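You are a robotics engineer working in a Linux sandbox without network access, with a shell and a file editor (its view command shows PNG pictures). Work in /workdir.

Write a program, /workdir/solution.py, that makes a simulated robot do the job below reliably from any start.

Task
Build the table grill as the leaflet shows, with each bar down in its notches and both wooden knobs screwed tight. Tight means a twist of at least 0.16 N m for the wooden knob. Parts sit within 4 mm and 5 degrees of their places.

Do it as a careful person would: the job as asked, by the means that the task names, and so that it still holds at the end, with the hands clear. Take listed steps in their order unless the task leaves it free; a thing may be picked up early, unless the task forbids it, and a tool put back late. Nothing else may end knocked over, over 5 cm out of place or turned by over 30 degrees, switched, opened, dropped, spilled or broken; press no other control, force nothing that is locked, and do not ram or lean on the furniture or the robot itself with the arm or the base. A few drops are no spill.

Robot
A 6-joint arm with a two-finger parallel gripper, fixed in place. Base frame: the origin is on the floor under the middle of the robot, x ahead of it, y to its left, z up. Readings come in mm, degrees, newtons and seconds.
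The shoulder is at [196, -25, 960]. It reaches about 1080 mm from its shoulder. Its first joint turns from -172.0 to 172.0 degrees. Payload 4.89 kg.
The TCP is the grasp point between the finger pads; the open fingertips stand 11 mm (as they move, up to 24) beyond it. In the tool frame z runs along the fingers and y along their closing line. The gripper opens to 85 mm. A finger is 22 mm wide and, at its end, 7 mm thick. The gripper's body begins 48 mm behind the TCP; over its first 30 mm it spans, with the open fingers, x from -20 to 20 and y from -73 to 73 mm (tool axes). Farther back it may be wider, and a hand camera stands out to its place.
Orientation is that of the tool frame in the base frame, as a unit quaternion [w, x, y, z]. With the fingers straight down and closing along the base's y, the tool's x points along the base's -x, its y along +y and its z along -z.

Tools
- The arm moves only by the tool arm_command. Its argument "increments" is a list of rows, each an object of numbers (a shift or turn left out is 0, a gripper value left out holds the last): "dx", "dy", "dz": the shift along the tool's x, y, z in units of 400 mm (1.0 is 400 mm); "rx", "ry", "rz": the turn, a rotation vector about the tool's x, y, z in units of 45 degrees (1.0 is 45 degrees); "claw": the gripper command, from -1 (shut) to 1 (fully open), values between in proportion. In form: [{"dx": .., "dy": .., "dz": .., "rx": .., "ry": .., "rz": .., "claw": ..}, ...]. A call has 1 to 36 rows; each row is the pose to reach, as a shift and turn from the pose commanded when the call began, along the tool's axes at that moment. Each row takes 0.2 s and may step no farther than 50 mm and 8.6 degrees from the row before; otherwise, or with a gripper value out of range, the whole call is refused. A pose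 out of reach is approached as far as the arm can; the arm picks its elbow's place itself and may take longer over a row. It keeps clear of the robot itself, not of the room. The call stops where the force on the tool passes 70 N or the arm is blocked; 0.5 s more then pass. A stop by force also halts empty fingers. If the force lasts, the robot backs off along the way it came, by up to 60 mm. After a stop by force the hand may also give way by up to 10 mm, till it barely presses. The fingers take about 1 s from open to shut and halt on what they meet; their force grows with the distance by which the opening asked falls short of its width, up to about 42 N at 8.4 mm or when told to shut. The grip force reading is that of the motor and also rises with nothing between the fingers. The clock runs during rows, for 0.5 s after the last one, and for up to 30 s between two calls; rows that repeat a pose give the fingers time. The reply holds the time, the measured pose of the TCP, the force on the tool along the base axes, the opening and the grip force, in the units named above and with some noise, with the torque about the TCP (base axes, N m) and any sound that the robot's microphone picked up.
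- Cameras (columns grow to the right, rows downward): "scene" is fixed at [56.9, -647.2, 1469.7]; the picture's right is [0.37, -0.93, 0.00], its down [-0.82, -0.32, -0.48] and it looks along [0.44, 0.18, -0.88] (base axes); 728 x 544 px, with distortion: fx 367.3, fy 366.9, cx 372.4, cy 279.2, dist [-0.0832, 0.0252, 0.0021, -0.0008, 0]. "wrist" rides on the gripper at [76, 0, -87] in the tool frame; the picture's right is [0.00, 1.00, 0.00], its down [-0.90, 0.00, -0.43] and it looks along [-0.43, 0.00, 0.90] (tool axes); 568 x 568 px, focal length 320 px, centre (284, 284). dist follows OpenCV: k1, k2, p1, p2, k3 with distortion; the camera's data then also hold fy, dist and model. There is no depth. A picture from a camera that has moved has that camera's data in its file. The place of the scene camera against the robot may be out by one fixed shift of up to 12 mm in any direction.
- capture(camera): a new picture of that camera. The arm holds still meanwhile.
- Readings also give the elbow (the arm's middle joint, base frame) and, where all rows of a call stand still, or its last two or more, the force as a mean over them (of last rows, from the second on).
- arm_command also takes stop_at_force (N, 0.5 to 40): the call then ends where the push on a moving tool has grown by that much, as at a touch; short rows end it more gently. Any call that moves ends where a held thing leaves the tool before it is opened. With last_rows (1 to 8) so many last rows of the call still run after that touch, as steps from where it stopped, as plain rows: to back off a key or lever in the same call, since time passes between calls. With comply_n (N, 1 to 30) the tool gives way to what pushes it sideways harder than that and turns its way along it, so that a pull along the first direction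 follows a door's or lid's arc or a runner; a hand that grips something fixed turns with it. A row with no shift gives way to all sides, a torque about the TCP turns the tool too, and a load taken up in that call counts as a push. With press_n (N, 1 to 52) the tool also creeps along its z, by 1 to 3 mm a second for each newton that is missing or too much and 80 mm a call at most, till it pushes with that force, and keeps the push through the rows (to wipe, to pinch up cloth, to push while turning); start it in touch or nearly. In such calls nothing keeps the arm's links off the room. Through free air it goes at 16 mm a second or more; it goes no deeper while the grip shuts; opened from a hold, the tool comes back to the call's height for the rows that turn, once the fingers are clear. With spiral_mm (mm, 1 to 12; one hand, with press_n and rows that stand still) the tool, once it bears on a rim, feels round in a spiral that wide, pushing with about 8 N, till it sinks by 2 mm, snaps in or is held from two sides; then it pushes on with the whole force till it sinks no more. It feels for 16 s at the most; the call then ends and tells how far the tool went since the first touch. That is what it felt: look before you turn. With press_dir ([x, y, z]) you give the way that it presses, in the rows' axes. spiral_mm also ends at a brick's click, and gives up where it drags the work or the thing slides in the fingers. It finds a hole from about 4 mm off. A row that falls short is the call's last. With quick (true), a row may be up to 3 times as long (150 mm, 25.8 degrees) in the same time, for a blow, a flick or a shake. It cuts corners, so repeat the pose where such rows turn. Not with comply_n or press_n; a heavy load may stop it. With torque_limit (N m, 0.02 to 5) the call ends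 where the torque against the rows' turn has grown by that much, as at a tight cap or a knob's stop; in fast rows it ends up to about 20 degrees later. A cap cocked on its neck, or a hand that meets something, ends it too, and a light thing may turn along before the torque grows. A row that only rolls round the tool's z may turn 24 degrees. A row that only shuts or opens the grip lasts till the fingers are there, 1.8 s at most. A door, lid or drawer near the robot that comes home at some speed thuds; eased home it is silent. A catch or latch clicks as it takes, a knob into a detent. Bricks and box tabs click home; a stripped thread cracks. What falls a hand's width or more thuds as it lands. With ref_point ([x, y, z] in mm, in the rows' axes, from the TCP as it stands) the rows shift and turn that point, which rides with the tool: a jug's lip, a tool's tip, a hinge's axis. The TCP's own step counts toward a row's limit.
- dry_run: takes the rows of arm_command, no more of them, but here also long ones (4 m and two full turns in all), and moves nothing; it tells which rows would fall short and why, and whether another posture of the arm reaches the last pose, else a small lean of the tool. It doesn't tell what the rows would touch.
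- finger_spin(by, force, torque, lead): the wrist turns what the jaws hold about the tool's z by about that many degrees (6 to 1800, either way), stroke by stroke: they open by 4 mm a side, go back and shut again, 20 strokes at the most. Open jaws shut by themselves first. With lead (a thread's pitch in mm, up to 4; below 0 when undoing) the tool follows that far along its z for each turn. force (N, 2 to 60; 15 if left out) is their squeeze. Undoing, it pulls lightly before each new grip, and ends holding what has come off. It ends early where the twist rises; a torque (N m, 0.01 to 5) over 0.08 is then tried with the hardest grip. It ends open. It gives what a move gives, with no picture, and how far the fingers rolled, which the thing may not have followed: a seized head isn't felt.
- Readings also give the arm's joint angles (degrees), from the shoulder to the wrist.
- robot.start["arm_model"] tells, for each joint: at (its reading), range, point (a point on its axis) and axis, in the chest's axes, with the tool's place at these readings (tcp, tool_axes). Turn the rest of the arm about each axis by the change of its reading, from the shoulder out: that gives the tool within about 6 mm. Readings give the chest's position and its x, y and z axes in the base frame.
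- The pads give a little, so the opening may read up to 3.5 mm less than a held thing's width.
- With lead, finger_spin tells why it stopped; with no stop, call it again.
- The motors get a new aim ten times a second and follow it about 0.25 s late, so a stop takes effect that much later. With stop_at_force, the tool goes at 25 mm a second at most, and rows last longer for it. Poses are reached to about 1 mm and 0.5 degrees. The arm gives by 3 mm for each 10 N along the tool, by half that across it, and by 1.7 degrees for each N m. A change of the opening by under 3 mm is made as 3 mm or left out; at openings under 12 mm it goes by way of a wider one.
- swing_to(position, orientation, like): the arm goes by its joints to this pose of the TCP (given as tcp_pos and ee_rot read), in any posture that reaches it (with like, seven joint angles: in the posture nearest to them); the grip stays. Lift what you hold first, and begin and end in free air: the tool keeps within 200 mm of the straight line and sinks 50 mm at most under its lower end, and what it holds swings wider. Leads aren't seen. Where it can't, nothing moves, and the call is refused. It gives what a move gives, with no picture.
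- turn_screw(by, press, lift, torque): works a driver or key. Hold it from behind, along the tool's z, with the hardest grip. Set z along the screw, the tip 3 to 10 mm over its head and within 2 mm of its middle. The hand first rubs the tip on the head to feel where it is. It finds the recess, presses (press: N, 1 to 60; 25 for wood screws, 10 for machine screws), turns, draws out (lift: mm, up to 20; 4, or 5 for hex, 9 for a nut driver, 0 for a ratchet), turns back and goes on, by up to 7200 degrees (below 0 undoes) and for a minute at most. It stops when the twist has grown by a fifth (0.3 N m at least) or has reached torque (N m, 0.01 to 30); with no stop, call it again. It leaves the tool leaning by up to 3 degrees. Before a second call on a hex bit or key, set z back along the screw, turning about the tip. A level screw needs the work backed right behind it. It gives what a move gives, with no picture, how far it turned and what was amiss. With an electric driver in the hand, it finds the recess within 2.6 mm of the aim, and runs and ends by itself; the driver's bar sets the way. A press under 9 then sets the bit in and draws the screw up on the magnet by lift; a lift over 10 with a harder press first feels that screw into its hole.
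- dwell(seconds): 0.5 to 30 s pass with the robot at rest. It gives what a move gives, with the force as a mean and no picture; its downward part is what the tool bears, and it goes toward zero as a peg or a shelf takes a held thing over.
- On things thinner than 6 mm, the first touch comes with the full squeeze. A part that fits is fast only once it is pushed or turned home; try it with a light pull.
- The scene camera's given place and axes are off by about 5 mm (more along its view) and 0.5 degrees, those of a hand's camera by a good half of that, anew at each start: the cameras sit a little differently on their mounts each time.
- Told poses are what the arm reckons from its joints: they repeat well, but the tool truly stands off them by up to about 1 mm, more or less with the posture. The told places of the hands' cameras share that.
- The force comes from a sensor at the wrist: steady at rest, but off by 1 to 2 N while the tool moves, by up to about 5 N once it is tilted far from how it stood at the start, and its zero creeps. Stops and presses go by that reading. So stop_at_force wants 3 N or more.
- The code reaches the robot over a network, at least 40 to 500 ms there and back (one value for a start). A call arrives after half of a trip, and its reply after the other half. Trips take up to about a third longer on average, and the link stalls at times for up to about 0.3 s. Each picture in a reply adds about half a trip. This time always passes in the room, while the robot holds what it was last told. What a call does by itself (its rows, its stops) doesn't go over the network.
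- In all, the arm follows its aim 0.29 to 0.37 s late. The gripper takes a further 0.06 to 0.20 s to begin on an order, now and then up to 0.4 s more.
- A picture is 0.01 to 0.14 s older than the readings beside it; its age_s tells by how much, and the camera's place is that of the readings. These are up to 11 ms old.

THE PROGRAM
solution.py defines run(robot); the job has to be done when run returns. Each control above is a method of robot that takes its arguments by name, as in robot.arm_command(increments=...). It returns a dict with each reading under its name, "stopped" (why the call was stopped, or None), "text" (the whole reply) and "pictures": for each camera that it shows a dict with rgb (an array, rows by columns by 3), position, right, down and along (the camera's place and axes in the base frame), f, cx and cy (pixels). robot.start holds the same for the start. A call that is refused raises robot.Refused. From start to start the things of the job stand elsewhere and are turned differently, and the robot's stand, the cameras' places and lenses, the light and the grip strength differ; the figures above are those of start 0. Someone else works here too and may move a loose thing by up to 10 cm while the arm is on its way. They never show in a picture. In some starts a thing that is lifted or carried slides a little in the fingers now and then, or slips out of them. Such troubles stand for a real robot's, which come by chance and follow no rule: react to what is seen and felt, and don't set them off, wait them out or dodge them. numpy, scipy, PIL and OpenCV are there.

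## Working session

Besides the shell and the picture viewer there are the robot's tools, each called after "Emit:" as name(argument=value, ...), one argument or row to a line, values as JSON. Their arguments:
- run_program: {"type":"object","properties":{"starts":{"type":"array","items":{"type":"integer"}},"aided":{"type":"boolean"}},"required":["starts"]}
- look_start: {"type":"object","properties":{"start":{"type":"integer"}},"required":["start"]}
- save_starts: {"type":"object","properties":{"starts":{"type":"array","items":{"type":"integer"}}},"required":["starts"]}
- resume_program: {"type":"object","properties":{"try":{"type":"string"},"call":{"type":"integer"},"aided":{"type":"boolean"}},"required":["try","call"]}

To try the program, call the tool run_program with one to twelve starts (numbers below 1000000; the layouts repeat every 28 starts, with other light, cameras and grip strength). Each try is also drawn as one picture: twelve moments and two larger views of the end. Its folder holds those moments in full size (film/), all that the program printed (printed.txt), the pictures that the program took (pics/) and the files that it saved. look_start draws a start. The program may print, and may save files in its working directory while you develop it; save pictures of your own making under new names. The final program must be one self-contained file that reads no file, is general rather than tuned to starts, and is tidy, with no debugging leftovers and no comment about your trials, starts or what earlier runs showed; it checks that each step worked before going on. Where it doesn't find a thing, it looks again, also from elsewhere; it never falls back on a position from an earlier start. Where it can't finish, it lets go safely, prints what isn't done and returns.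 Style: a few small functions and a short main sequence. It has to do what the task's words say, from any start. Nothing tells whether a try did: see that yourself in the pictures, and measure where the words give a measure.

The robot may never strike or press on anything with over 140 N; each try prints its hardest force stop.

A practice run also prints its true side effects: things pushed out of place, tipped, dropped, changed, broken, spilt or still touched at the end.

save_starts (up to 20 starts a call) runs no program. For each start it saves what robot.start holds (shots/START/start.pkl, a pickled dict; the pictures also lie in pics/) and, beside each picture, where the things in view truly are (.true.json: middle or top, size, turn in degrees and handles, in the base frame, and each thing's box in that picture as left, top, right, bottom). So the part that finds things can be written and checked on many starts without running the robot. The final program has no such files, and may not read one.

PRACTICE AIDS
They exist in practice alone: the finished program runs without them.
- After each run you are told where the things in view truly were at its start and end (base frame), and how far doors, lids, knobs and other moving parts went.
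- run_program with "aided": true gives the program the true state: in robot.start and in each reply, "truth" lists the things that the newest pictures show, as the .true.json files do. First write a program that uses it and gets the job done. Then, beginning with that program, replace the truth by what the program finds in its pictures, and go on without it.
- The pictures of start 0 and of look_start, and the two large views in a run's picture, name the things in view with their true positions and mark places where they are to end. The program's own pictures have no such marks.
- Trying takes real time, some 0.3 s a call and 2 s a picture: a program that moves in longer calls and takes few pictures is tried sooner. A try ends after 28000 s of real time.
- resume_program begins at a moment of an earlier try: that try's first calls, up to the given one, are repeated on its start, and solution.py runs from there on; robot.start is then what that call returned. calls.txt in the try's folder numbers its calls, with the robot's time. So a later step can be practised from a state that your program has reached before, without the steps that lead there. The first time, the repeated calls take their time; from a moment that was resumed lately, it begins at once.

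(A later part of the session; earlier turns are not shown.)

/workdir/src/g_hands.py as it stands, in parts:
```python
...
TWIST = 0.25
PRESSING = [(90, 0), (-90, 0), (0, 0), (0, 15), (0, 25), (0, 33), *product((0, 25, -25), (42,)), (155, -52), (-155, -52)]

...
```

```bash
cd /workdir; cat src/e_plan.py src/f_bench.py
```

```text
# ---------------------------------------------------------------- grasps

ROUND, FLAT, LONG = ("knob", "drip cup"), ("ash pan", "coal grate"), ("gutter", "comb", "bar")
LIFT = 38
SHALLOW = 100
SCOOP = 30
NOTCHES = (-95, -57, -19, 19, 57, 95)
LEANS = (0, 10, -10, 20, -20, -30, 30, -38, 38, -42, 42, -45, -48, -52, -56)
SLOPE = np.degrees(np.arctan2(74.4 - 69, 100))
STEPS = [
    *(("knob", frame((x, 0, 66))) for x in (-157.8, 157.8)),
    ("ash pan", frame((0, 0, 32))),
    ("coal grate", frame((0, 0, 53))),
    ("drip cup", frame((0, -97.2, 28))),
    ("gutter", frame((0, -97, 68))),
    ("comb", frame((0, -50, 59))),
    ("comb", frame((0, 50, 64.4))),
    *(("bar", frame((x, 0, 92), roll=SLOPE)) for x in NOTCHES),
]


class Grasp:
    """A hand pose in a part's frame (or in base), given by the fingertips. The jaws open by play beyond width,
    and where there is little room on one side, the open hand may keep to the other side by shift."""

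    def __init__(self, tip, width, play, yaw=0, tilt=0, cost=0, shift=0, base=frame()):
        self.pose = base @ tool(tip, yaw, tilt) @ frame((0, 0, -fingertip(width)))
        self.width, self.opening, self.spot = width, width + play, (*tip[:2], width)
        self.cost, self.shift = cost, shift


def dip(tilt):
    """How far the corner of a leaning fingertip hangs below its middle."""
    return 11 * abs(np.sin(np.radians(tilt)))


def round_grasps(height, width, tilts):
    """Grasps across a cylinder. Those from its side reach as far round it as the table allows where it lies."""
    depths = [8 if abs(tilt) < 45 else (14 - dip(abs(tilt) - 90)) / abs(np.sin(np.radians(tilt))) for tilt in tilts]
    return [Grasp(apply(frame((0, 0, height), pitch=-tilt), (0, 0, -depth)), width, play, 0, tilt, 20 - play)
            for tilt, depth in zip(tilts, depths) for play in (18, 10)]


def handle_grasps(height, thickness, length):
    return [Grasp((0, 0, height + dip(tilt)), width, 15, yaw, tilt, cost)
            for width, yaw, cost in ((thickness, 90, 0), (length, 0, 10)) for tilt in LEANS]


def lying_grasps(name, angles, offsets, height, play, tilts, shift=0):
    """Grasps across a long part that lies rolled by one of the angles."""
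    grasps = []
    for angle, x in product(angles, offsets):
        rest = frame(yaw=-heading(name, frame())) @ laid(name, angle)
        points = apply(rest, SHAPES[name].points)
        ys = points[abs(points[:, 0] - x) < 11.5, 1]
        grasps += [Grasp((x, (ys.min() + ys.max()) / 2, height + dip(tilt)), np.ptp(ys), play, yaw, tilt,
                         SHALLOW + abs(x) / 2, shift, inv(rest)) for yaw in (0, 180) for tilt in tilts]
    return grasps


GRASPS = {
    "firebox": [Grasp((0, 68.5, 68), 3, 11)],
    "knob": [*round_grasps(31, 32, (0, -60, -52, -70, 60, 52, 70, 80, -80, 90, -90, 100, -100, 110, -110, 125)),
             *round_grasps(6, 22, (90, -90, 115, -115))],
    "ash pan": handle_grasps(4, 12, 46),
    "coal grate": handle_grasps(6.5, 14.4, 39),
    "drip cup": [*(Grasp((0, 0, 12 + dip(tilt)), 36, 14, 0, tilt) for tilt in LEANS[:6]),
                 *round_grasps(20, 36, (45, -45, 60, -60, 90, -90)), *round_grasps(8, 36, (130, -130))],
    "gutter": [*(Grasp((x, 0, z + dip(tilt)), 22, 7, 0, tilt, abs(x) / 2 + cost, 2.6) for x in (0, 25, -25, -50, -70)
                 for z, cost in ((3.5, 0), (12.5, SHALLOW)) for tilt in LEANS[:8]),
               *lying_grasps("gutter", (90, 180), (0, 45, -45), 11, 20, (0, 20), 9.5)],
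    # A comb that lies flat is taken by its edges and laid over a rim, where the wide open jaws can scoop it up.
    "comb": [*(Grasp((x, 0, z + dip(tilt)), 4, 10, 0, tilt, abs(x) / 2 + cost)
               for z, cost in ((26, 0), (33, 40), (41, SHALLOW)) for x in (0, 38, -38, 76, -76) for tilt in LEANS[:5]),
             *(Grasp((x, 0, 26), 4, 52, 0, tilt, abs(x) / 2 + 90) for x in (0, 38, -38) for tilt in (0, 20, -20)),
             *lying_grasps("comb", range(66, 115, 8), (0, 38, -38), 0.8, 10, (0,), 3.5)],
    # Between two bars there is room for the fingertips only. One that has rolled over is taken by a flank and a rim.
    "bar": [*(Grasp((0, y, 8 + dip(tilt)), 24.4, 8, 90, tilt, abs(y) / 2)
              for y in (0, 40, -40, 79, -79) for tilt in LEANS[:6]),
            *(Grasp((0, y, 18.3 + abs(tilt) / 8), 24.4, 6, 90, tilt, SHALLOW + abs(y) / 2)
              for y in (0, 30, -30) for tilt in LEANS[:6]),
            *lying_grasps("bar", (41, 180), (0, 50, -50), 1, 8, (0, 20)),
            *lying_grasps("bar", (131,), (0,), 8, 8, (0, 20))],
}


def turns(name):
    """The turns about its upright axis that leave a part looking the same."""
    return [frame(yaw=yaw) for yaw in range(0, 360, 15 if name in ROUND else 180)]


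def clearance(T, width, obstacles, level):
    """The least gap between the hand, the wrist or the forearm at T and the obstacle points or the table."""
    q = joints(T, 7)
    if q is None:
        return -99
    elbow, end, wrist, _ = links(q)
    bones = np.r_[np.linspace(elbow[:3, 3], end[:3, 3], 9)[4:], apply(end, [(0, 30, 0)]),
                  apply(end, [(0, 80, 0), (-35, SIDE, 0), (40, SIDE, 0)]), apply(wrist, [(0, 0, 25), (0, 0, -30)])]
    room, near = np.repeat([FOREARM_ROOM, WRIST_ROOM], [6, 5]), apply(inv(T), obstacles)
    near = near[norm(near - (0, 0, -60), axis=1) < 150]
    gaps = [hand(round(width)).distance(near), apply(T, hand(round(width)).points)[:, 2] - level,
            bones[:, 2] - level - room, cdist(bones, obstacles[::5]).min(1) - room]
    return np.concatenate(gaps).min()


def between_pads(g, T, points):
    """Whether any of the points would lie well between the pads in the grasp at T."""
    return (abs(apply(inv(T), points) - (0, 0, fingertip(g.width) - 19)) < (9, g.opening / 2, 16)).all(1).any()


def over(T, level):
    """The pose at carrying height above T."""
    return drawn_in(raised(T, max(level + 195 - T[2, 3], 0)))


def backed(T, distance):
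    """The hand pose T, drawn upward in the plane of the pads."""
    up = np.array([0, 0, 1]) - T[2, 1] * T[:3, 1]
    return frame(distance * up / norm(up)) @ T


def aside(g, T, obstacles, level):
    """The pose of the open hand about the grasp at T."""
    options = [T @ frame((0, y, 0)) for y in (0, g.shift, -g.shift) if g.shift]
    return next((P for P in options if clearance(P, g.opening, obstacles, level) > 0.4), T)


def approach_cost(g, T, lift, obstacles, level):
    """How awkward it is to come down to the grasp at T from lift above it; infinite if that can't be done."""
    if T[2, 2] > -0.3 or joints(T) is None or joints(raised(T, lift)) is None or joints(over(T, level), 3) is None:
        return np.inf
    gap, above = np.inf, raised(T, lift)
    for P in (aside(g, T, obstacles, level), backed(T, LIFT / 2), *line(above, over(T, level), 60), above):
        if (gap := min(gap, clearance(P, g.opening, obstacles, level))) < 0.4:
            return np.inf
    lean, slant = np.degrees([np.arccos(-T[2, 2] * 0.99999), abs(np.arcsin(T[2, 1]))])
    return lean + 3 * slant + 3 * max(10 - gap, 0) + abs(joints(T)[5]) / 20


def ways(name, poses, obstacles, level, grasps=None, lift=LIFT):
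    """For each grasp that works on a part at one of the poses: the least cost of coming there, and that hand pose."""
    found = {}
    for g in GRASPS[name] if grasps is None else grasps:
        options = [pose @ turn @ g.pose for pose in poses for turn in turns(name)]
        costs = [approach_cost(g, T, lift, obstacles, level) for T in options]
        if min(costs) < np.inf:
            found[g] = min(costs), options[np.argmin(costs)]
    return found


def picks(name, pose, obstacles, level, grasps=None, skew=0):
    """The ways to take a part at that pose. The closing jaws may turn it by skew, right a bar, or raise a comb."""
    if name == "comb" and pose[2, 2] < 0.5:
        wide = [g for g in grasps or GRASPS[name] if g.opening > g.width + 40]
        steeper = pose @ frame(roll=-SCOOP * np.sign(pose[2, 1]))
        scooped = ways(name, [steeper], np.r_[obstacles, apply(pose, SHAPES[name].skin)], level, wide)
        return {**scooped, **ways(name, [pose], obstacles, level, grasps)}
    poses = [pose @ frame(yaw=yaw) for yaw in {skew, -skew}]
    if name == "bar" and pose[2, 2] > 0.85:
        poses = [max((rolled(name, pose, angle) for angle in range(-30, 31)), key=lambda T: T[2, 2])]
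    found = ways(name, poses, obstacles, level, grasps)
    if name == "comb" and not found:
        return ways(name, [rolled(name, pose, angle) for angle in (4, -4, 8, -8)], obstacles, level, grasps)
    return found


def best_way(here, there):
    """The least awkward grasp that works at both ends, and the hand poses there, or None."""
    g = min((g for g in here if g in there), key=lambda g: g.cost + here[g][0] + there[g][0], default=None)
    return g and (g, here[g][1], there[g][1])


def lift_of(seat):
    """How far above its seat a part hangs clear of the firebox and of what is on it."""
    return max(118 - seat[2, 3], LIFT)


def ways_to_seat(name, box, seat, obstacles, level):
    """A knob is first stood on its stud, and a bar is let into its notches from where the fingers still have room.
    A comb or the gutter may go in a little aslant, and then rights itself."""
    pivot, seat = frame(0.6 * SHAPES[name].middle), raised(seat, {"knob": 8, "bar": 10}.get(name, 0))
    slants = (0, 3, -3, 6, -6) if name in ("comb", "gutter") else (0,)
    poses = [box @ seat @ pivot @ frame(roll=slant) @ inv(pivot) for slant in slants]
    return ways(name, poses, obstacles, level, lift=lift_of(seat))

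# ---------------------------------------------------------------- finding things

TABLE = 750
COUNTS = {"ash pan": 1, "coal grate": 1, "gutter": 1, "bar": 6, "comb": 2, "knob": 2, "drip cup": 1}
HOLDERS = {"bar": "rack", "comb": "stand"}
RESTS = {"knob": [frame((22.5, 0, 16), pitch=-90), frame()], "comb": [frame((0, 0, 6))], "bar": [frame((0, 0, 30))]}
ROLLS = {"knob": (90, 0), "drip cup": (0, 90), "gutter": (0, 90), "bar": (41,), "comb": (0, 35, -35, 95, -95)}
PROOF = {"bar": 0.5, "comb": 0.42, "knob": 0.42, "rack": 0.38}


class Mishap(Exception):
    """A step went wrong and is worth another try."""


class Thing:
    """Something on the table. It has a seat while it is built into the firebox, a grip while it is held,
    and a source, its last known pose, from when it is disturbed until it is seen again."""

    def __init__(self, name, pose):
        self.name, self.shape, self.pose = name, SHAPES[name], pose
        self.seat = self.grasp = self.grip = self.source = None
        self.views, self.missed, self.checked = [], [], False


class Bench:
    """The robot and what it knows of the table."""

    def __init__(self, robot):
        self.robot, self.arm = robot, Arm(robot)
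        self.camera = inv(self.arm.pose) @ camera_pose(robot.start["pictures"]["wrist"])
        self.mount, self.level = np.eye(4), TABLE
        self.box, self.things, self.held, self.ground = None, [], None, np.zeros((0, 2))

    def add(self, name, pose):
        self.things.append(Thing(name, pose))
        return self.things[-1]

    def loose(self, name):
        return [thing for thing in self.things if thing.name == name and thing.seat is None]

    def seated(self, seat):
        return next((thing for thing in self.things if thing.seat is seat), None)

    def others(self, *things):
        """The shapes and poses of all but the given things."""
        for thing in self.things:
            if thing.seat is not None:
                thing.pose = self.box.pose @ thing.seat
            elif thing is self.held:
                thing.pose = self.arm.pose @ thing.grip
        return [(thing.shape, thing.pose) for thing in self.things if thing not in things]

    def hiding(self, thing):
        """The shapes and poses of the things that may hide parts of this one."""
        return [(shape, T) for shape, T in self.others(thing)
                if shape is not SHAPES["rack"] and norm((T - thing.pose)[:2, 3]) < 300]

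    def obstacles(self, *things):
        return np.vstack([apply(T, shape.skin) for shape, T in self.others(self.held, *things)])

    def fit(self, thing, views, leeway, axes=None):
        hiding = self.hiding(thing)
        return fit(thing.shape, thing.pose, views, leeway, axes, hiding)

    def holding(self):
        reply = self.arm.reply
        return "left the tool" not in str(reply["stopped"]) and reply["opening"] > self.held.grasp.width / 2

    def rise(self):
        """Goes up to carrying height: first straight up, and gently with a load."""
        start, top = self.arm.aim, over(self.arm.aim, self.level)
        clear = drawn_in(raised(start, min(LIFT, top[2, 3] - start[2, 3])))
        if not self.arm.follow([*line(start, clear, 10 if self.held else 45), *line(clear, top)]):
            raise Mishap("the hand was stopped, or lost its load, as it rose")

    def travel(self, goal, width=None):
        """Goes to a pose at carrying height, on the robot's side of the leaflet and above all parts."""
        start, goal = self.arm.aim, drawn_in(goal)
        carried = hand(85).points
        if self.held:
            carried = np.r_[carried, apply(self.held.grip, self.held.shape.points)]
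        limit = 780 if len(line(start, goal, 50, 10)) > 3 else np.inf
        for height in range(0, 200, 20):
            A, B = (drawn_in(raised(outward(T, min(limit - radius(T), 0)), height)) for T in (start, goal))
            way = swing(A, B)
            lows = [(apply(T, carried)[:, 2].min(), links(joints(T, 180))[1][2, 3] - FOREARM_ROOM) for T in way]
            if np.min(lows) > self.level + 125:
                break
        if not self.arm.follow([*line(start, A), *way, *line(B, goal)], width):
            raise Mishap("the hand was stopped, or lost its load, on its way")

    def look(self, goal=None):
        if goal is not None:
            self.travel(goal, None if self.held else 85)
        picture = self.robot.capture(camera="wrist")["pictures"]["wrist"]
        view = View(picture, self.camera, self.mount, self.arm.reply["opening"])
        self.arm.agree(view.tcp)
        return view

    def look_at(self, T, turn=0, distance=300):
        """A picture with T in its middle, taken from the robot's side or, with a turn, from round the corner."""
        spot = (*T[:2, 3], self.level + 25)
        tilt = np.clip((radius(T) - 880) / 6, 0, 25) * (turn == 0)
        return self.look(tool(spot, bearing(T) + turn, tilt) @ frame(-apply(self.camera, (0, 0, distance))))


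def overlaps(shape, T, others):
    """Whether, seen from above, the shape at T shares much of its ground with one of the others, holders aside."""
    ground = apply(T, shape.points[::3]) * (1, 1, 0)
    return any(other.hides(apply(inv(pose), ground), apply(inv(pose), (*T[:2, 3], 1e5)), 4).mean() > 0.3
               for other, pose in others
               if norm(pose[:2, 3] - T[:2, 3]) < 250 and other not in (SHAPES["rack"], SHAPES["stand"]))


def find(bench, name, views, centre, reach, known, count=1):
    """The poses of up to count things of this name that the views show apart from the known ones, surest first."""
    shape, found = SHAPES[name], []
    shift, twist = {"knob": (10, 25), "drip cup": (10, 25), "comb": (20, 4)}.get(name, (12, 4))
    for rest in RESTS.get(name, [frame()]):
        rough = sightings(name, raised(rest, bench.level), views, centre, reach)
        rough = ((T, colour) for T, colour in rough if radius(T) < 1150 and not overlaps(shape, T, known))
        for T, colour in islice(rough, count + 6):
            T, edges = fit(shape, T, views, (shift, shift, 0, 0, 0, twist))
            found += [(edges + colour / 2, T)] if edges > PROOF.get(name, 0.55) else []
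    poses = []
    for _, T in sorted(found, key=lambda entry: -entry[0]):
        poses += [] if overlaps(shape, T, [*known, *((shape, P) for P in poses)]) else [T]
    return poses[:count]


def firebox_poses(bench, views, centre):
    """The firebox's rough pose near centre, either way round, each with its support. Edges settle its heading."""
    shape = SHAPES["firebox"]
    spot = next((T for T, _ in sightings("firebox", frame((0, 0, bench.level)), views, centre, 400)), frame(centre))
    results = [fit(shape, spot @ frame(yaw=yaw), views, (30, 30, 0, 0, 0, 8)) for yaw in range(0, 180, 12)]
    T, _ = max(results, key=lambda result: result[1])
    return [fit(shape, T @ frame(yaw=yaw), views, (6, 6, 0, 0, 0, 3)) for yaw in (0, 180)]


def find_firebox(bench):
    """Finds the firebox, and from all round it the table's height and the true seats of the camera and the jaws."""
    for turn in (0, -30, 30):
        ahead = frame((*SHOULDER[:2], bench.level), turn)
        views = [bench.look(ahead @ tool((560, 0, 380), 0, 20))]
        seen = sightings("firebox", frame((0, 0, bench.level)), views, apply(ahead, (800, 0, 0)), 600)
        T, colour = next(iter(seen), (None, 0))
        if colour > 0.3:
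            views += [bench.look(frame(T[:3, 3], bearing(T)) @ tool(*pose)) for pose in (
                ((-20, -30, 270), 90, 0), ((-130, 0, 210), 0, 22),
                ((-20, 30, 270), -90, 0), ((-90, 110, 230), -120, -25))]
            results = [calibrate(SHAPES["firebox"], P, views) for P, _ in firebox_poses(bench, views, T[:3, 3])]
            edges, T, mount = max(results, key=lambda result: result[0])
            if edges > 0.55:
                bench.box, bench.mount, bench.level = bench.add("firebox", T), mount, T[2, 3]
                jaws = np.median([jaws_seen(view, mount) for view in views], 0)
                bench.camera = screw(-np.clip(jaws, -2.5, 2.5)) @ bench.camera
                return
    raise Mishap("the firebox wasn't found")


def find_leaflet(bench, views):
    """Notes the leaflet if it stands behind the firebox, where it could be in the hand's way."""
    behind = frame(bench.box.pose[:3, 3], bearing(bench.box.pose))
    guesses = [behind @ frame((x, y, 0), yaw)
               for x, y, yaw in product((130, 190, 250), range(-180, 181, 60), (-15, 10))]
    results = [fit(SHAPES["leaflet"], T, views, (35, 35, 0, 0, 0, 14), T) for T in guesses]
    T, edges = max(results, key=lambda result: result[1])
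    if edges > 0.55:
        bench.add("leaflet", T)


def missing(bench):
    counts = {name: count - sum(thing.name == name for thing in bench.things) for name, count in COUNTS.items()}
    return {name: count for name, count in counts.items() if count}


def sweep(bench, side):
    """Views from all over the table, with the hand turned to one side."""
    middle = frame((*SHOULDER[:2], bench.level), bearing(bench.box.pose))
    views = [bench.look(middle @ tool((480, 0, 330), 0, 15))]
    for step, out in ((-44, 780), (-34, 640), (-24, 800), (-12, 640), (0, 800), (12, 660), (22, 800), (33, 800)):
        spot = middle @ frame(yaw=step - 9 + 9 * side) @ frame((out, 0, 380), pitch=(640 - out) / 14)
        views.append(bench.look(spot @ tool((0, 0, 0), 90 * side)))
    return views


def find_holder(bench, name, views):
    """Notes the holder in which the loose parts of this name stand."""
    holder, poses = HOLDERS[name], [thing.pose for thing in bench.loose(name)]
    middle = frame((*np.mean(poses, 0)[:2, 3], bench.level), heading(name, poses[0]) - heading(name, frame()))
    thing = next(iter(bench.loose(holder)), None) or bench.add(holder, middle)
    steps = range(len(poses) - COUNTS[name], COUNTS[name] - len(poses) + 1)
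    guesses = [middle @ frame((19 * k, 0, 0) if name == "bar" else (0, 19 * k, 0)) for k in steps]
    hiding = bench.hiding(thing)
    results = [fit(thing.shape, T, views, (8, 8, 0, 0, 0, 3), others=hiding) for T in (thing.pose, *guesses)]
    thing.pose = max(results, key=lambda result: result[1])[0]


def survey(bench, side):
    """Sweeps the camera over the table and notes the missing parts, their holders and the leaflet."""
    views = [view.past(bench.box.shape, bench.box.pose) for view in sweep(bench, side)]
    if not bench.loose("leaflet"):
        find_leaflet(bench, views)
    for name, count in missing(bench).items():
        for T in find(bench, name, views, bench.box.pose[:3, 3], 800, bench.others(), count):
            bench.ground = np.r_[bench.ground, apply(T, bench.add(name, T).shape.points)[:, :2]]
        if name in HOLDERS and bench.loose(name):
            find_holder(bench, name, views)


def tumbled(bench, thing, views, reach):
    """The likeliest pose of a part that may have fallen and lie any way up, or None."""
    name, shape = thing.name, thing.shape
    known = [(other, T) for other, T in bench.others(thing) if norm((T - thing.pose)[:2, 3]) < reach + 120]
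    views = [view.without(known) for view in views]

    def likeliest(guesses, leeway, count, sunk):
        results = []
        for T in guesses:
            hiding = [(other, P) for other, P in known if norm((P - T)[:2, 3]) < 200]
            T, _ = fit(shape, T, views, leeway, frame(apply(T, shape.middle), heading(name, T)), hiding)
            afloat = apply(T, shape.points)[:, 2].min() > bench.level - sunk
            results.append((evidence(T, outlines_of(shape, T, views, hiding)) if afloat else -np.inf, T))
        return sorted(results, key=lambda result: -result[0])[:count]

    rests = [raised(laid(name, angle), bench.level + height)
             for angle in ROLLS.get(name, (0,)) for height in (0, 35, 90)]
    seeds = [T for rest in rests for T, _ in sightings(name, rest, views, thing.pose[:3, 3], reach)[:2]]
    poses = [T for _, T in likeliest([thing.pose, *seeds], (18, 10, 20, 0, 20, 5), 3, 20)]
    if name in ROUND:
        sides = [(0, 0), (180, 0), *product((50, 90, 130), range(0, 360, 30))]
        poses = [rolled(name, frame(apply(T, shape.middle) - shape.middle), *side) for T in poses for side in sides]
    else:
        angles = range(0, 360, 20) if name in LONG else (0, 10, -10)
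        poses = [rolled(name, T, angle) for T in poses for angle in angles]
    poses = [T for _, T in likeliest(poses, (8, 8, 8, 8, 8, 15) if name in ROUND else (8, 6, 8, 10, 4, 2), 4, 5)]
    poses = [rolled(name, T, angle) for T in poses for angle in (0, 14, -14)]
    best, T = likeliest(poses, (3, 3, 3, 5, 2, 1), 1, 4)[0]
    return T if best > 45 else None


def confirm(bench, thing, views, leeway=10):
    """Whether the views show the thing about where it was. Its pose is then put right."""
    T, edges = bench.fit(thing, views, (leeway, leeway, 0, 0, 0, 12 if thing.name in ROUND else 0.4 * leeway))
    if seen := edges > PROOF.get(thing.name, 0.55):
        thing.pose = T
    return seen


def confirm_around(bench, thing):
    """Puts right the poses of the parts like this one that lie near it, and of their holder."""
    for other in [*bench.loose(thing.name), *bench.loose(HOLDERS.get(thing.name))]:
        if other is not thing and norm((other.pose - thing.pose)[:2, 3]) < 130:
            seen = confirm(bench, other, thing.views, 12 if other.name != "stand" else 18)
            if not seen and other.name != thing.name and len(thing.views) > 1:
                find_holder(bench, thing.name, thing.views)


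def sight(bench, thing):
    """Looks at a loose part from nearby, and from all round if it isn't as it was. Tells whether it was seen."""
    for _ in range(3):
        thing.views, before = [bench.look_at(thing.pose)], thing.pose
        if thing.source is None and confirm(bench, thing, thing.views):
            confirm_around(bench, thing)
            return True
        thing.source = before
        thing.views += [bench.look_at(before, turn) for turn in (-80, 80)]
        confirm_around(bench, thing)
        if (T := tumbled(bench, thing, thing.views, 330)) is None:
            return False
        thing.pose = T
        if norm((T - before)[:2, 3]) < 70:
            thing.source = None
            return True
    return False


def seek(bench, thing):
    """Searches the whole table for a part that has gone astray. Tells whether it was seen."""
    for side in (1, -1):
        if (T := tumbled(bench, thing, sweep(bench, side), 700)) is not None:
            thing.pose = T
            if sight(bench, thing):
                return True
    return False


def in_order(bench, name):
    """The loose parts of this name: first any that has been disturbed, then the least hemmed in and nearest."""
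    def rank(thing):
        gaps = [norm((other.pose - thing.pose)[:2, 3]) for other in (bench.box, *bench.loose(name))]
        untouched = thing.source is None and gaps[0] > 110
        return untouched, thing.pose[2, 2] > 0.99, sum(gap < 43 for gap in gaps), gaps[0]
    return sorted(bench.loose(name), key=rank)


def sighted(bench, name):
    """Yields the loose parts of this name as they are seen."""
    for side in (1, -1):
        if not bench.loose(name):
            survey(bench, side)
    yield from (thing for thing in in_order(bench, name) if sight(bench, thing) or seek(bench, thing))


def see_firebox(bench, views):
    """Updates the firebox's pose from the views, and tells whether it was about as before. If not, seeks it anew."""
    box, before = bench.box, bench.box.pose
    box.pose, edges = bench.fit(box, views, (4, 4, 0.3, 0, 0, 1.5))
    if edges > 0.5 and (len(views) > 1 or norm(apply(box.pose - before, box.shape.points), axis=1).max() < 3.5):
        box.source = None
        return True
    bench.rise()
    views = [bench.look_at(before, turn, 380) for turn in (-80, 0, 80)]
    T, edges = max(firebox_poses(bench, views, before[:3, 3]), key=lambda result: result[1])
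    box.pose, box.source = (T, None) if edges > 0.5 else (before, before)
    return False
```

```bash
cd /workdir; python - <<'E'
p='src/g_hands.py'
s=open(p).read()
s=s.replace("PRESSING = [(90, 0), (-90, 0), (0, 0), (0, 15), (0, 25), (0, 33), *product((0, 25, -25), (42,)), (155, -52), (-155, -52)]",
"PRESSING = [(90, 0), (-90, 0), *product((0,), (0, 15, 25, 33, 42)), (25, 42), (-25, 42), (155, -52), (-155, -52)]")
open(p,'w').write(s)
E
awk 'length>120{print FILENAME": "FNR}' src/*.py; cat dev/mk.sh; cat dev/log.py; cat dev/br.sh; sh dev/mk.sh; python -m pyflakes solution.py 2>&1 | head
```

```text
cd /workdir; cat src/*.py dev/log.py > solution.py; cd /tmp && python3 -c "import sys; sys.path.insert(0,'/workdir'); import solution"

# ---- dev logging
from types import SimpleNamespace
import time as _time, pickle as _pickle, json as _json
np.set_printoptions(precision=1,suppress=True,linewidth=200)
_f=open('log.txt','w',buffering=1); _S=SimpleNamespace(n=0,t=0,truth=[],depth=0,bench=None,pic=0,w=85,states={},fits=[])
_NAMES={'grill firebox':'firebox','wooden knob':'knob','fat gutter':'gutter','notched comb':'comb','grill bar':'bar'}
def _log(*a): print(f'{_S.n:3d} {_S.t:4.0f}',*a,file=_f)
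_g=open('brief.txt','w',buffering=1)
def _b(x): _g.write(x+' '); _g.flush()
def _v(v): return ','.join('%.0f'%x for x in np.round(v)+0.)
def _nm(sh): return next((k for k,v in SHAPES.items() if v is sh),'?')
def _mid(name,T): return apply(T,(0,0,11.5) if name=='bar' else SHAPES[name].middle)
def _truth(name,T):
    c=_mid(name,T); L=[t for t in _S.truth if _NAMES.get(t['name'],t['name'])==name]
    return min(L,key=lambda t:norm(c-t['centre'])) if L else None
def _true(name,T):
    t=_truth(name,T); return f"true{np.array(t['centre'])-_mid(name,T)} tilt{t['tilt']}" if t else ''
class _R:
    def __init__(s,r): s.r=r; s.start=r.start; s.Refused=r.Refused
    def __getattr__(s,k):
        fn=getattr(s.r,k)
        def call(**a):
            r=fn(**a); _S.n+=1; _S.t=r.get('time',_S.t)
            if k=='capture':
                _S.truth=r.get('truth',[]); B=_S.bench
                if B: _S.states[_S.n]=dict(offset=B.arm.offset,width=B.arm.reply['opening'],box=None if B.box is None else B.box.pose,things=[(t.name,t.pose.copy(),t.seat,t.grip if t is B.held else None) for t in B.things],mount=B.mount,camera=B.camera,level=B.level,truth=_S.truth,at=r['pictures']['wrist']['position']); _pickle.dump(_S.states,open('states.pkl','wb'))
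            else:
                extra={x:v for x,v in a.items() if x not in('increments','press_dir','force','lead')}
                odd=[l for l in r['text'].split('\n') if any(w in l for w in('sound','reach','heard'))]
                if extra or r['stopped'] or odd or (k=='arm_command' and len(a['increments'])==2 and abs(r['opening']-_S.w)>1): _log('   ',k[:6],*(f'{x[:6]}={v}' for x,v in extra.items()),np.array(r['tcp_pos']),'F',np.array(r['wrist_force']),'Mz',r['moment'][2],'w',r['opening'],(r['stopped'] or '')[11:40],*[o[:200] for o in odd],*[x[-22:] for x in r['text'].split('\n') if 'first touch' in x])
                if 'spiral_mm' in a: _b('SP'+''.join(x.split(':')[1].replace(' ','') for x in r['text'].split('\n') if 'first touch' in x))
                if 'torque_limit' in a: _b(f"Mz{r['moment'][2]}")
                if odd: _b(f'[{_S.n} '+odd[0][:60]+']')
                if r['stopped'] and (not extra or 'left the' in r['stopped']): _b(f'[{_S.n} '+r['stopped'][8:45]+' '+_v(r['tcp_pos'])+']')
            _S.w=r.get('opening',_S.w)
            return r
        return call
_fit=fit
def fit(shape,T,views,leeway,axes=None,others=()):
    P,e=_fit(shape,T,views,leeway,axes,others)
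    if not _S.depth:
        A=frame(apply(T,shape.middle)) if axes is None else axes; d=unscrew(inv(A)@P@inv(T)@A)
        _log('  fit',_nm(shape),len(views),leeway[0],f'{e:.2f}',d,'hand' if axes is not None else '',_true(_nm(shape),P)); _S.fits.append((e,d))
    return P,e
def _wrap(name,quiet=False,show=None,before=None):
    fn=globals()[name]
    def w(*a,**k):
        if before: before(*a)
        if not show: _log(name,*[x if isinstance(x,str) else getattr(x,'name','') for x in a[1:]])
        _S.depth+=quiet; t=_time.process_time()
        try: r=fn(*a,**k)
        except Mishap as m:
            if not getattr(m,'told',0): m.told=1; _b(f'!!{_S.n} {m}'); _log('!! MISHAP',name,m)
            raise
        finally: _S.depth-=quiet
        if show and not _S.depth: _log(name,show(r,*a),f'cpu{_time.process_time()-t:.0f}')
        return r
    globals()[name]=w
_lean=lambda T:'%.0f'%np.degrees(np.arccos(-T[2,2]*.99999))
_tag=lambda x:(lambda *a:_b(x))
_wrap('find',True,lambda r,b,n,*a:n+' '+' '.join(_true(n,T) for T in r))
_wrap('find_firebox',True,lambda r,b:_true('firebox',b.box.pose)+f' level {b.level:.1f}')
_wrap('tumbled',True,lambda r,b,t,v,*a:(lambda x:_b("TUM"+x[4:]) or x)('none' if r is None else ",".join(_true(t.name,r).split()).replace("[,","[").replace(",]","]")+'/%.0f'%np.degrees(np.arccos(r[2,2]*.9999))))
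_wrap('sight',False,lambda r,b,t:(r or _b('unseen'),f'{t.name} {r} '+_true(t.name,t.pose))[1])
_wrap('survey',True,lambda r,b,*a:(missing(b) and _b(str(missing(b))) or '')+' '.join(t.name[:4]+str(t.pose[:2,3].round().astype(int)) for t in b.things),_tag('SURVEY'))
_wrap('detour',False,lambda r,b,t,g:f'{t.name} goals {len(g)} found {bool(r)}',_tag('DETOUR'))
_wrap('hop',False,lambda r,*a:_b('HOP'*r) or str(r)); _wrap('haul',before=_tag('HAUL')); _wrap('seek',before=_tag('SEEK')); _wrap('find_holder',True,lambda r,b,n,v:str(b.loose(HOLDERS[n])[0].pose[:2,3]))
_wrap('take',before=lambda b,t,g,T:(g.cost>=40 and _b(f'COST{g.cost:.0f}')) or _log(f'  grasp {GRASPS[t.name].index(g)} w{g.width} lean {_lean(T)} slant {np.degrees(np.arcsin(T[2,1])):.0f} q6 {joints(T,180)[5]:.0f}'))
_wrap('build_in',before=lambda b,n,s:_b(f'\n{_S.n} {n.split()[-1]}:'))
_wrap('set_down',before=_tag('SETDOWN'))
for _n in ('put','tighten','inspect'): _wrap(_n)
_th=take_hold
def take_hold(b,n,g,T):
    if n.name=='firebox': _b('DRAG')
    return _th(b,n,g,T)
_in=inspect
def inspect(b,t):
    _S.fits=[]
    try: _in(b,t)
    finally:
        F=_S.fits
        if F and F[0][0]<.55: _b(f'B{F[0][0]*100:.0f}')
        for (a,_),(c,d) in zip(F[1::2],F[2::2]):
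            if a<.48 or c>a+.04: _b(f'V{a*100:.0f}/{c*100:.0f}({_v(d)})')
_sg=see_grip
def see_grip(bench,view):
    th=bench.held; N=view.tcp@inv(th.grasp.pose); t=_truth(th.name,N)
    if t:
        d=(np.array(t['centre'])-_mid(th.name,N))@view.tcp[:3,:3]; dt=t['tilt']-np.degrees(np.arccos(N[2,2]*.99999)); _log('  in hand true',d,round(dt))
        if norm(d)>3 or abs(dt)>2: _b(f'T({_v(d)};{dt:.0f})')
    g0=th.grip; _S.fits=[]; _sg(bench,view); (a,_),(c,d)=_S.fits[0],_S.fits[-1]
    if th.grip is not g0 or c>a+.04: _b(('SLID' if th.grip is not g0 else 'H')+f'{a*100:.0f}/{c*100:.0f}({_v(d)})')
_lo=lower
def lower(bench,seat):
    _S.fits=[]; r=_lo(bench,seat)
    if _S.fits: _b('SITS%.0f/%.0f'%(_S.fits[0][0]*100,_S.fits[1][0]*100))
    return r
_lg=let_go
def let_go(bench,w):
    if bench.held:
        z=(inv(bench.box.pose)@bench.arm.pose@bench.held.grip)[2,3]; _log('  let go at z',round(z,1)); _b(f'z{z:.1f}')
    return _lg(bench,w)
_init=Bench.__init__
def _i(s,r): _init(s,r); _S.bench=s
Bench.__init__=_i
_run=run
def run(robot):
    try: _run(_R(robot))
    except SystemExit: print('aborted')
    finally: _b(f'\nEND {_S.n} t{_S.t:.0f} cpu{_time.process_time():.0f}\n'); _log('END cpu',round(_time.process_time()))
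_at=attempt; _S.lost=0
def attempt(action,bench,*d):
    n=_S.n; ok=_at(action,bench,*d)
    _S.lost=_S.lost+1 if not ok and open('brief.txt').read().endswith('grasped ') else 0
    if _S.lost>=2: _b('ABORT'); raise SystemExit
    return ok
for d in runs/$1_start*; do echo "== $d"; grep -vE '^[0-9]+ [a-z]+: (SP\[[^]]*\] )?(z[0-9.]+ )?(Mz-0\.[23][0-9]? )?$' $d/brief.txt | grep -v '^ *$' | cut -c1-${2:-230}; done
python3.13: No module named pyflakes
```

```bash
cd /workdir; cat src/d_vision.py; cat /tmp/judge.py; cat dev/chk.py
```

```text
# ---------------------------------------------------------------- vision

CELL = 3
TINTS = {"firebox": (0.6, -0.17), "knob": (0.2, 0.25)}
GREY = (-0.17, -0.23)
LEVELS = {"firebox": 70, "knob": 25, "ash pan": 10, "coal grate": 3, "drip cup": 22,
          "gutter": 14, "comb": 30, "bar": 19}


def camera_pose(picture):
    T = np.eye(4)
    T[:3] = np.transpose([picture[key] for key in ("right", "down", "along", "position")])
    return screw(unscrew(T))


class View:
    """A wrist picture: where it was taken from, its log colours and its edges, the hand blanked out."""

    def __init__(self, picture, camera, mount, width):
        self.told = camera_pose(picture)
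        self.tcp, self.pose, self.f = self.told @ inv(camera), self.told @ mount, picture["f"]
        self.centre = np.array([picture["cx"], picture["cy"]]) - 0.5
        self.rgb = picture["rgb"].astype(np.float32)
        self.logs = cv2.GaussianBlur(np.log(self.rgb + 25), (0, 0), 0.6)
        free = np.pad(np.ones(np.subtract(self.rgb.shape[:2], 2), np.uint8), 1)
        for solid in hand(round(width)).solids[:9]:
            cv2.fillConvexPoly(free, self.silhouette(self.tcp, solid), 0)
        self.free = self.unknown = cv2.erode(free, np.ones((9, 9))).astype(np.float32)
        gy, gx = np.gradient(self.logs, axis=(0, 1))
        tensor = np.dstack([(gx * gx - gy * gy).sum(2), (2 * gx * gy).sum(2)])
        self.edges = tensor * (self.free / ((gx * gx + gy * gy).sum(2) + 0.04 ** 2))[..., None]

    def pixels(self, points):
        seen = apply(inv(self.pose), points)
        return seen[..., :2] / np.maximum(seen[..., 2:], 5) * self.f + self.centre

    def silhouette(self, T, solid):
        return cv2.convexHull(self.pixels(apply(T, solid)).astype(np.int32))

    def outline(self, shape, T, others):
        """The shape's edge points that this view shows, each with a second point along its edge:
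        the farther off, the rarer and so the more telling that direction is."""
        eye = self.pose[:3, 3]
        shown = shape.outline(apply(inv(T), eye))
        pairs = np.stack([shape.points[shown], (shape.points + shape.along * shape.rarity[:, None])[shown]])
        pairs = pairs[:, sample(self.free, self.pixels(apply(T, pairs[:1])))[0] > 0.99]
        for other, pose in others:
            pairs = pairs[:, ~other.hides(apply(inv(pose) @ T, pairs[0]), apply(inv(pose), eye))]
        return pairs

    def past(self, shape, T):
        """This view with the shape blanked out, so that what it hides counts neither for nor against."""
        view = copy(self)
        view.free = view.unknown = self.free.copy()
        for solid in shape.solids:
            cv2.fillConvexPoly(view.free, self.silhouette(T, solid), 0)
        return view

    def without(self, known):
        """This view less the edges of the known things, whose faces count for little."""
        view = copy(self)
        view.edges, view.unknown = self.edges.copy(), self.free.copy()
        for shape, T in known:
            shown = self.outline(shape, T, [other for other in known if other[1] is not T])[0]
            for pixel in self.pixels(apply(T, shown)).round().astype(int).tolist():
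                cv2.circle(view.edges, pixel, 2, (0, 0), -1)
            for solid in shape.solids:
                cv2.fillConvexPoly(view.unknown, self.silhouette(T, solid), 0.35)
        view.unknown *= self.free
        return view


def sample(image, pixels, kind=cv2.INTER_LINEAR):
    if not pixels.size:
        return np.zeros(pixels.shape[:-1] + image.shape[2:])
    pixels = pixels.astype(np.float32)
    return cv2.remap(image, pixels[..., 0], pixels[..., 1], kind)


def support(poses, outlines, blur):
    """For each pose, how well the outlines lie on picture edges of their direction: 1 at best."""
    total, weight = np.zeros(len(poses)), 1e-9
    for view, pairs in outlines:
        pairs = pairs[:, ::len(poses) * pairs.shape[1] // 150000 + 1]
        u = view.pixels(pairs[:, None] @ poses[:, :3, :3].transpose(0, 2, 1) + poses[:, None, :3, 3])
        width = blur * view.f / norm(poses[0, :3, 3] - view.pose[:3, 3])
        edges = sample(cv2.GaussianBlur(view.edges, (0, 0), width + 0.4), u[0])
        turn = 2 * np.arctan2(u[1, ..., 1] - u[0, ..., 1], u[1, ..., 0] - u[0, ..., 0])
        length = norm(u[1, 0] - u[0, 0], axis=1)
        total -= (edges[..., 0] * np.cos(turn) + edges[..., 1] * np.sin(turn)) @ length
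        weight += length.sum()
    return total / weight


def evidence(T, outlines):
    """How much picture edge the outlines at T account for. Edges that nearly coincide in a picture share the credit."""
    total = 0
    for view, (points, ahead) in outlines:
        u = view.pixels(apply(T, points))
        steps = (ahead - points) / np.exp(-cdist(u, u, "sqeuclidean") / 8).sum(1)[:, None] ** 0.7
        share = support(T[None], [(view, np.stack([points, points + steps]))], 0)[0]
        total += (share - 0.35) * norm(steps, axis=1).sum()
    return total


def pulls(view, points, width):
    """The nearest picture edge across each outline point: its offset, its weight and the way it pulls."""
    u = view.pixels(points)
    along = (u[1] - u[0]) / (norm(u[1] - u[0], axis=1)[:, None] + 1e-9)
    normal = along[:, ::-1] * (-1, 1)
    steps = np.arange(-2 * width - 2, 2 * width + 2.1, 0.5)
    probe = u[0][:, None] + steps[:, None] * normal[:, None]
    profile = sum(sample(view.logs, probe + k * along[:, None], cv2.INTER_CUBIC) for k in (-1.5, 0, 1.5)) / 3
    slope = norm(profile[:, 2:] - profile[:, :-2], axis=2)
    a, b, c = slope[:, :-2], slope[:, 1:-1], slope[:, 2:]
    offset = steps[2:-2] + 0.25 * (a - c) / np.minimum(a - 2 * b + c, -1e-6)
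    weight = np.where((b >= a) & (b > c), b ** 2 / (b ** 2 + 0.07 ** 2) * np.exp(-0.5 * (offset / width) ** 2), 0)
    best = np.arange(len(weight)), weight.argmax(1)
    seen = apply(inv(view.pose), points[0])
    way = np.c_[normal, -(normal * seen[:, :2]).sum(1) / seen[:, 2]] * view.f / seen[:, 2:]
    return offset[best], weight[best], way @ view.pose[:3, :3].T


def levers(points, way, axes):
    """How the pulls change as the points shift along and turn about the given axes."""
    way = way @ axes[:3, :3]
    return np.c_[way, np.radians(np.cross(apply(inv(axes), points), way))]


def snap(T, outlines, leeway, axes, widths=(2, 1.5, 1, 1, 0.8, 0.8)):
    """T, moved within the leeway (along and about axes) until the outlines lie on the edges."""
    v, prior = np.zeros(6), 8 / (np.square(leeway) + 1e-9)
    for width in widths:
        A, b, moved = np.diag(prior), -prior * v, axes @ screw(v)
        for view, pairs in outlines:
            points = apply(moved @ inv(axes) @ T, pairs)
            offset, weight, way = pulls(view, points, width)
            J = levers(points[0], way, moved)
            A, b = A + J.T @ (J * weight[:, None]), b + J.T @ (weight * offset)
        v = unscrew(screw(v) @ screw(1.4 * np.linalg.solve(A, b)))
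    return axes @ screw(v) @ inv(axes) @ T


def outlines_of(shape, T, views, others=()):
    found = [(view, view.outline(shape, T, others)) for view in views]
    return [(view, pairs) for view, pairs in found if pairs.shape[1] > 10]


def fit(shape, T, views, leeway, axes=None, others=()):
    """The pose that the views support best, and that support. In case of doubt it is the one next to T."""
    axes = frame(apply(T, shape.middle)) if axes is None else axes
    outlines, leeway = outlines_of(shape, T, views, others), np.array(leeway, float)
    if not outlines:
        return T, 0
    tries, count = np.zeros((1, 6)), 1500
    for share in (1, 0.3, 0.1):
        tries = np.r_[tries, tries[np.arange(count) % len(tries)] + RANDOM.uniform(-share, share, (count, 6)) * leeway]
        poses = np.tile(np.eye(4), (len(tries), 1, 1))
        poses[:, :3, :3], poses[:, :3, 3] = Rotation.from_rotvec(tries[:, 3:], degrees=True).as_matrix(), tries[:, :3]
        poses = axes @ poses @ inv(axes) @ T
        order = np.argsort(-support(poses, outlines, share * leeway[:3].max() / 10))
        tries, count = tries[order[:12]], 400
    results = []
    for pose in (T, poses[order[0]]):
        outlines = outlines_of(shape, pose, views, others)
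        pose = snap(pose, outlines, leeway, axes)
        results.append((pose, support(pose[None], outlines, 0)[0]))
    near, far = results
    return far if far[1] > near[1] + 0.025 else near


def calibrate(shape, T, views):
    """Fits the shape's pose and the camera's true seat on the hand together: the support, the pose and the seat."""
    mount = np.eye(4)
    for width in (6, 5, 4, 3, 3, 2, 2, 1.5, 1.5, 1, 1, 1, 0.8, 0.8):
        A, b = np.diag([1, 1, 1, 1e9, 1e9, 1, 1, 1, 1, 50, 50, 50.0]), np.zeros(12)
        for view in views:
            view.pose = view.told @ mount
        outlines = outlines_of(shape, T, views)
        for view, pairs in outlines:
            points = apply(T, pairs)
            offset, weight, way = pulls(view, points, width)
            J = np.c_[levers(points[0], way, T), -levers(points[0], way, view.pose)]
            A, b = A + J.T @ (J * weight[:, None]), b + J.T @ (weight * offset)
        step = 1.4 * np.linalg.solve(A, b)
        T, mount = T @ screw(step[:6]), mount @ screw(step[6:])
    return support(T[None], outlines, 0)[0], T, mount


def jaws_seen(view, mount):
    """Where the wide open jaws stand against the view's TCP, by the edges of their pads."""
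    view.pose = view.told @ mount
    corners = np.array([(-9.8, 42.3, -18), (-9.8, 42.3, 8.9), (9.4, 42.3, 8.9),
                        (9.4, 50.6, 8.9), (9.4, 50.6, -25.9), (9.4, 42.3, -25.9)])
    edges = [(np.linspace(a, b, 14)[2:-2], (b - a) / norm(b - a))
             for pad in mirrored(1, corners) for a, b in zip(pad, pad[1:])]
    pairs = np.hstack([[points, points + along] for points, along in edges])
    jaws = snap(view.tcp, [(view, pairs)], (2, 2, 2, 0, 0, 0), view.tcp, (4, 3, 3, 2, 2, 1.5, 1, 1, 0.8))
    return unscrew(inv(view.tcp) @ jaws)


def plan_view(views, images, grid):
    """The mean of one image for each view at a grid of points."""
    total, count = 0, 1e-3
    for view, image in zip(views, images):
        u = view.pixels(grid)
        total, count = total + sample(image * view.unknown, u), count + sample(view.free, u)
    return total / count


def likeness(name, views):
    """For each view, how much each pixel has the named thing's colour rather than the table's."""
    logs = [np.log(cv2.GaussianBlur(view.rgb, (0, 0), 0.8) + 6) for view in views]
    colours = [np.dstack([-np.diff(log), log.mean(2)]) for log in logs]
    lit = np.vstack([colour[view.free > 0][::50] for view, colour in zip(views, colours)])
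    table = np.median(lit[(lit[:, 0] > 0.08) & (lit[:, 1] > lit[:, 0])], axis=0)
    result = []
    for colour in (colour - table for colour in colours):
        tint = np.float32(TINTS.get(name, GREY))
        share = colour[..., :2] @ tint / (tint @ tint)
        aside = norm(colour[..., :2] - share[..., None] * tint, axis=2) / norm(tint)
        like = np.clip(2 * share - 0.4 - 2 * np.maximum(aside - 0.35 * share, 0), 0, 1)
        dark = np.clip(0.8 * like - 2 * colour[..., 2] - 0.8, 0, 1)
        result.append(dark if name == "comb" else like)
    return result


def sightings(name, rest, views, centre, reach):
    """Rough poses, best first, at which the thing's footprint has its colour and the rim around it has not."""
    solids = [apply(rest, solid) for solid in SHAPES[name].solids[:3 if name == "firebox" else None]]
    x, y = np.meshgrid(*(centre[k] + np.arange(-reach, reach, CELL) for k in (0, 1)))
    z = np.full(x.shape, apply(rest, (0, 0, LEVELS[name]))[2])
    plan = plan_view(views, likeness(name, views), np.dstack([x, y, z]))
    band = 8 if name == "firebox" else 3
    half = int(norm(np.vstack(solids)[:, :2], axis=1).max() / CELL) + 2 * band + 4
    yaws, scores = np.arange(0, 360 if name == "knob" else 180, 4 if half > 30 else 20), []
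    for yaw in yaws:
        foot = np.zeros((2 * half + 1,) * 2, np.uint8)
        for solid in solids:
            corners = (apply(frame(yaw=yaw), solid)[:, :2] / CELL + half) * 16
            cv2.fillConvexPoly(foot, cv2.convexHull(corners.astype(np.int32)), 1, shift=4)
        foot = cv2.dilate(foot, np.ones((3, 3)), iterations=3 * (name == "comb"))
        rim = cv2.dilate(foot, np.ones((3, 3)), iterations=band) - foot
        scores.append(cv2.filter2D(plan, -1, foot / foot.sum() - rim / rim.sum()))
    best, turn = np.max(scores, 0), np.argmax(scores, 0)
    peaks = zip(*np.nonzero((best == cv2.dilate(best, np.ones((9, 9)))) & (best > 0.1)))
    return [(frame((x[at], y[at], 0), yaws[turn[at]]) @ rest, best[at])
            for at in sorted(peaks, key=lambda at: -best[at])]
import numpy as np,sys
# firebox, pan, grate, comb, comb, 6 bars, cup or None, gutter, 2 knobs: (x,y,z,turn)
D={
1010:[(880,50,793,-90),(905,50,791,90),(904,50,813,90),(955,49,839,-90),(855,50,834,-90),(904,145,853,-90),(904,107,853,-90),(905,69,853,-90),(905,31,853,-90),(904,-7,853,90),(905,-45,853,90),(807,50,793,0),(808,50,827,-90),(905,208,839,0),(905,-108,839,0)],
1011:[(856,145,793,-84),(880,147,791,-85),(878,146,813,-84),(930,152,839,96),(830,142,835,95),(870,241,853,96),(873,204,853,-84),(877,166,853,-84),(881,128,853,-84),(885,90,853,-84),(888,52,853,-84),(784,138,793,0),(784,138,827,-85),(895,-10,839,0),(865,304,839,0)],
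1012:[(771,218,793,76),(747,224,791,-104),(747,224,813,-104),(699,236,839,-104),(796,212,834,-104),(725,132,853,-104),(734,169,853,-104),(744,206,853,-104),(753,243,853,-104),(762,279,853,-104),(770,317,853,-104),None,(842,200,827,-104),(709,71,839,0),(786,377,839,0)],
1013:[(788,195,793,-90),(813,196,791,91),(812,194,813,-90),(863,195,839,90),(762,195,834,90),(811,290,853,-90),(812,252,853,-90),(812,214,853,-90),(812,176,853,-90),(812,138,853,-90),(812,100,853,-90),(715,194,793,0),(715,194,827,90),(813,37,839,0),(812,353,839,0)],
1014:[(831,202,793,-79),(855,206,791,-80),(855,206,813,101),(905,215,839,101),(806,197,834,101),(837,299,853,100),(844,262,853,-80),(852,225,853,-80),(857,187,853,-80),(865,150,853,-80),(873,113,853,-80),(760,188,793,0),(760,188,827,-80),(884,51,839,0),(827,361,839,0)],
1015:[(888,132,793,-83),(912,135,791,-83),(913,134,813,-83),(963,141,839,97),(863,129,834,-83),(901,229,853,-83),(905,191,853,-83),(909,154,853,-83),(914,116,853,-83),(919,78,853,-83),(925,41,853,-83),(816,123,793,0),(815,123,827,-83),(933,-22,839,0),(892,291,839,0)],
1016:[(846,197,793,-95),(871,195,791,-95),(871,194,813,-94),(921,191,839,-95),(821,199,834,-95),(879,289,853,-95),(874,252,853,-95),(873,214,853,-95),(869,176,853,-95),(864,138,853,-95),(862,100,853,-95),(774,203,793,0),(774,203,827,85),(885,352,839,0),(856,37,839,0)],
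1017:[(838,168,793,-97),(862,166,791,-97),(863,165,813,83),(912,160,839,83),(813,172,834,83),(872,260,853,83),(868,222,853,-97),(863,185,853,-97),(859,147,853,-97),(855,109,853,-97),(850,72,853,-97),(765,177,793,0),(766,176,827,83),(880,322,839,0),(843,8,839,0)],
1018:[(730,99,793,-90),(755,99,791,90),(755,100,813,-90),(805,100,839,-90),(705,100,834,-90),(756,195,853,-90),(754,157,853,-90),(754,119,853,-90),(754,81,853,-90),(754,43,853,-90),(753,5,853,-90),(658,100,793,0),(657,100,827,90),(754,-59,839,0),(755,257,839,0)],
1019:[(828,156,793,-89),(853,157,791,-89),(853,156,813,91),(903,156,839,91),(803,156,834,91),(851,251,853,-90),(852,213,853,-90),(853,175,853,-90),(852,137,853,-90),(852,99,853,-90),(853,61,853,-90),(755,155,793,0),(755,156,827,-90),(851,315,839,0),(854,-1,839,0)]}
N=['pan','grate','comb','comb']+['bar']*6+['cup','gutter','knob','knob']
S=dict(pan=[(0,0,791)],grate=[(0,0,813)],comb=[(0,50,839.4),(0,-50,834)],bar=[(x,0,853) for x in(-95,-57,-19,19,57,95)],cup=[(0,-97.2,793)],gutter=[(0,-97,827)],knob=[(157.8,0,839),(-157.8,0,839)])
def judge(D):
  for k,L in D.items():
    x,y,_,a=L[0]; c,s=np.cos(np.radians(a)),np.sin(np.radians(a)); R=np.array([[c,-s],[s,c]]); o=np.array([x,y])+R@(0,24.5); w={}; used=set()
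    for n,p in zip(N,L[1:]):
        if p is None: w[n]=(np.nan,0); continue
        q=np.r_[R.T@(np.array(p[:2])-o),p[2]]; d=np.linalg.norm(np.array(S[n])-q,axis=1); used.add((n,d.argmin()))
        t=0 if n in('cup','knob') else abs((p[3]-a+90)%180-90); w[n]=max(w.get(n,(0,0)),(d.min(),t))
    print(k,len(used),' '.join(f'{n} {e:.1f}/{t}' for n,(e,t) in w.items()))
if __name__=='__main__': judge(D)
# final errors of the parts against the firebox (aided runs): worst |dx|,|dy|,|dz|,yaw,tilt per kind
import pickle,sys,glob,numpy as np
W={'ash pan':[(0,0,791)],'coal grate':[(0,0,813)],'drip cup':[(0,-97.2,793)],'fat gutter':[(0,-97.3,827)],'notched comb':[(0,-50,834),(0,50,839)],'wooden knob':[(-157.8,0,839),(157.8,0,839)],'grill bar':[(x,0,853) for x in(-95,-57,-19,19,57,95)]}
for d in sorted(glob.glob(f'runs/{sys.argv[1]}_start*')):
    S=pickle.load(open(d+'/states.pkl','rb')); s=S[max(S)]; L=s['truth']; fb=[t for t in L if 'firebox' in t['name']]
    if not fb: print(d,'no firebox'); continue
    B=s['box']; R=B[:2,:2]; o=np.array(fb[0]['centre'][:2])+24.5*R[:,1]; out=[]; yaw=np.degrees(np.arctan2(R[1,0],R[0,0]))
    for n,P in W.items():
        E=[]
        for t in L:
            if t['name']==n:
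                p=np.r_[(np.array(t['centre'][:2])-o)@R,t['centre'][2]]; e=min((p-q for q in P),key=np.linalg.norm)
                E.append([np.linalg.norm(e),0 if 'knob' in n or 'cup' in n else abs((t['yaw']-yaw+90)%180-90),t['tilt']])
        m=np.max(E,0) if E else [-1]*3; out.append(f"{n.split()[-1][:3]}{len(E) if len(E)!=len(P) else ''} {m[0]:.1f}/{m[1]:.0f}/{m[2]:.0f}")
    print(d[5:],*out,sep='  ')
```

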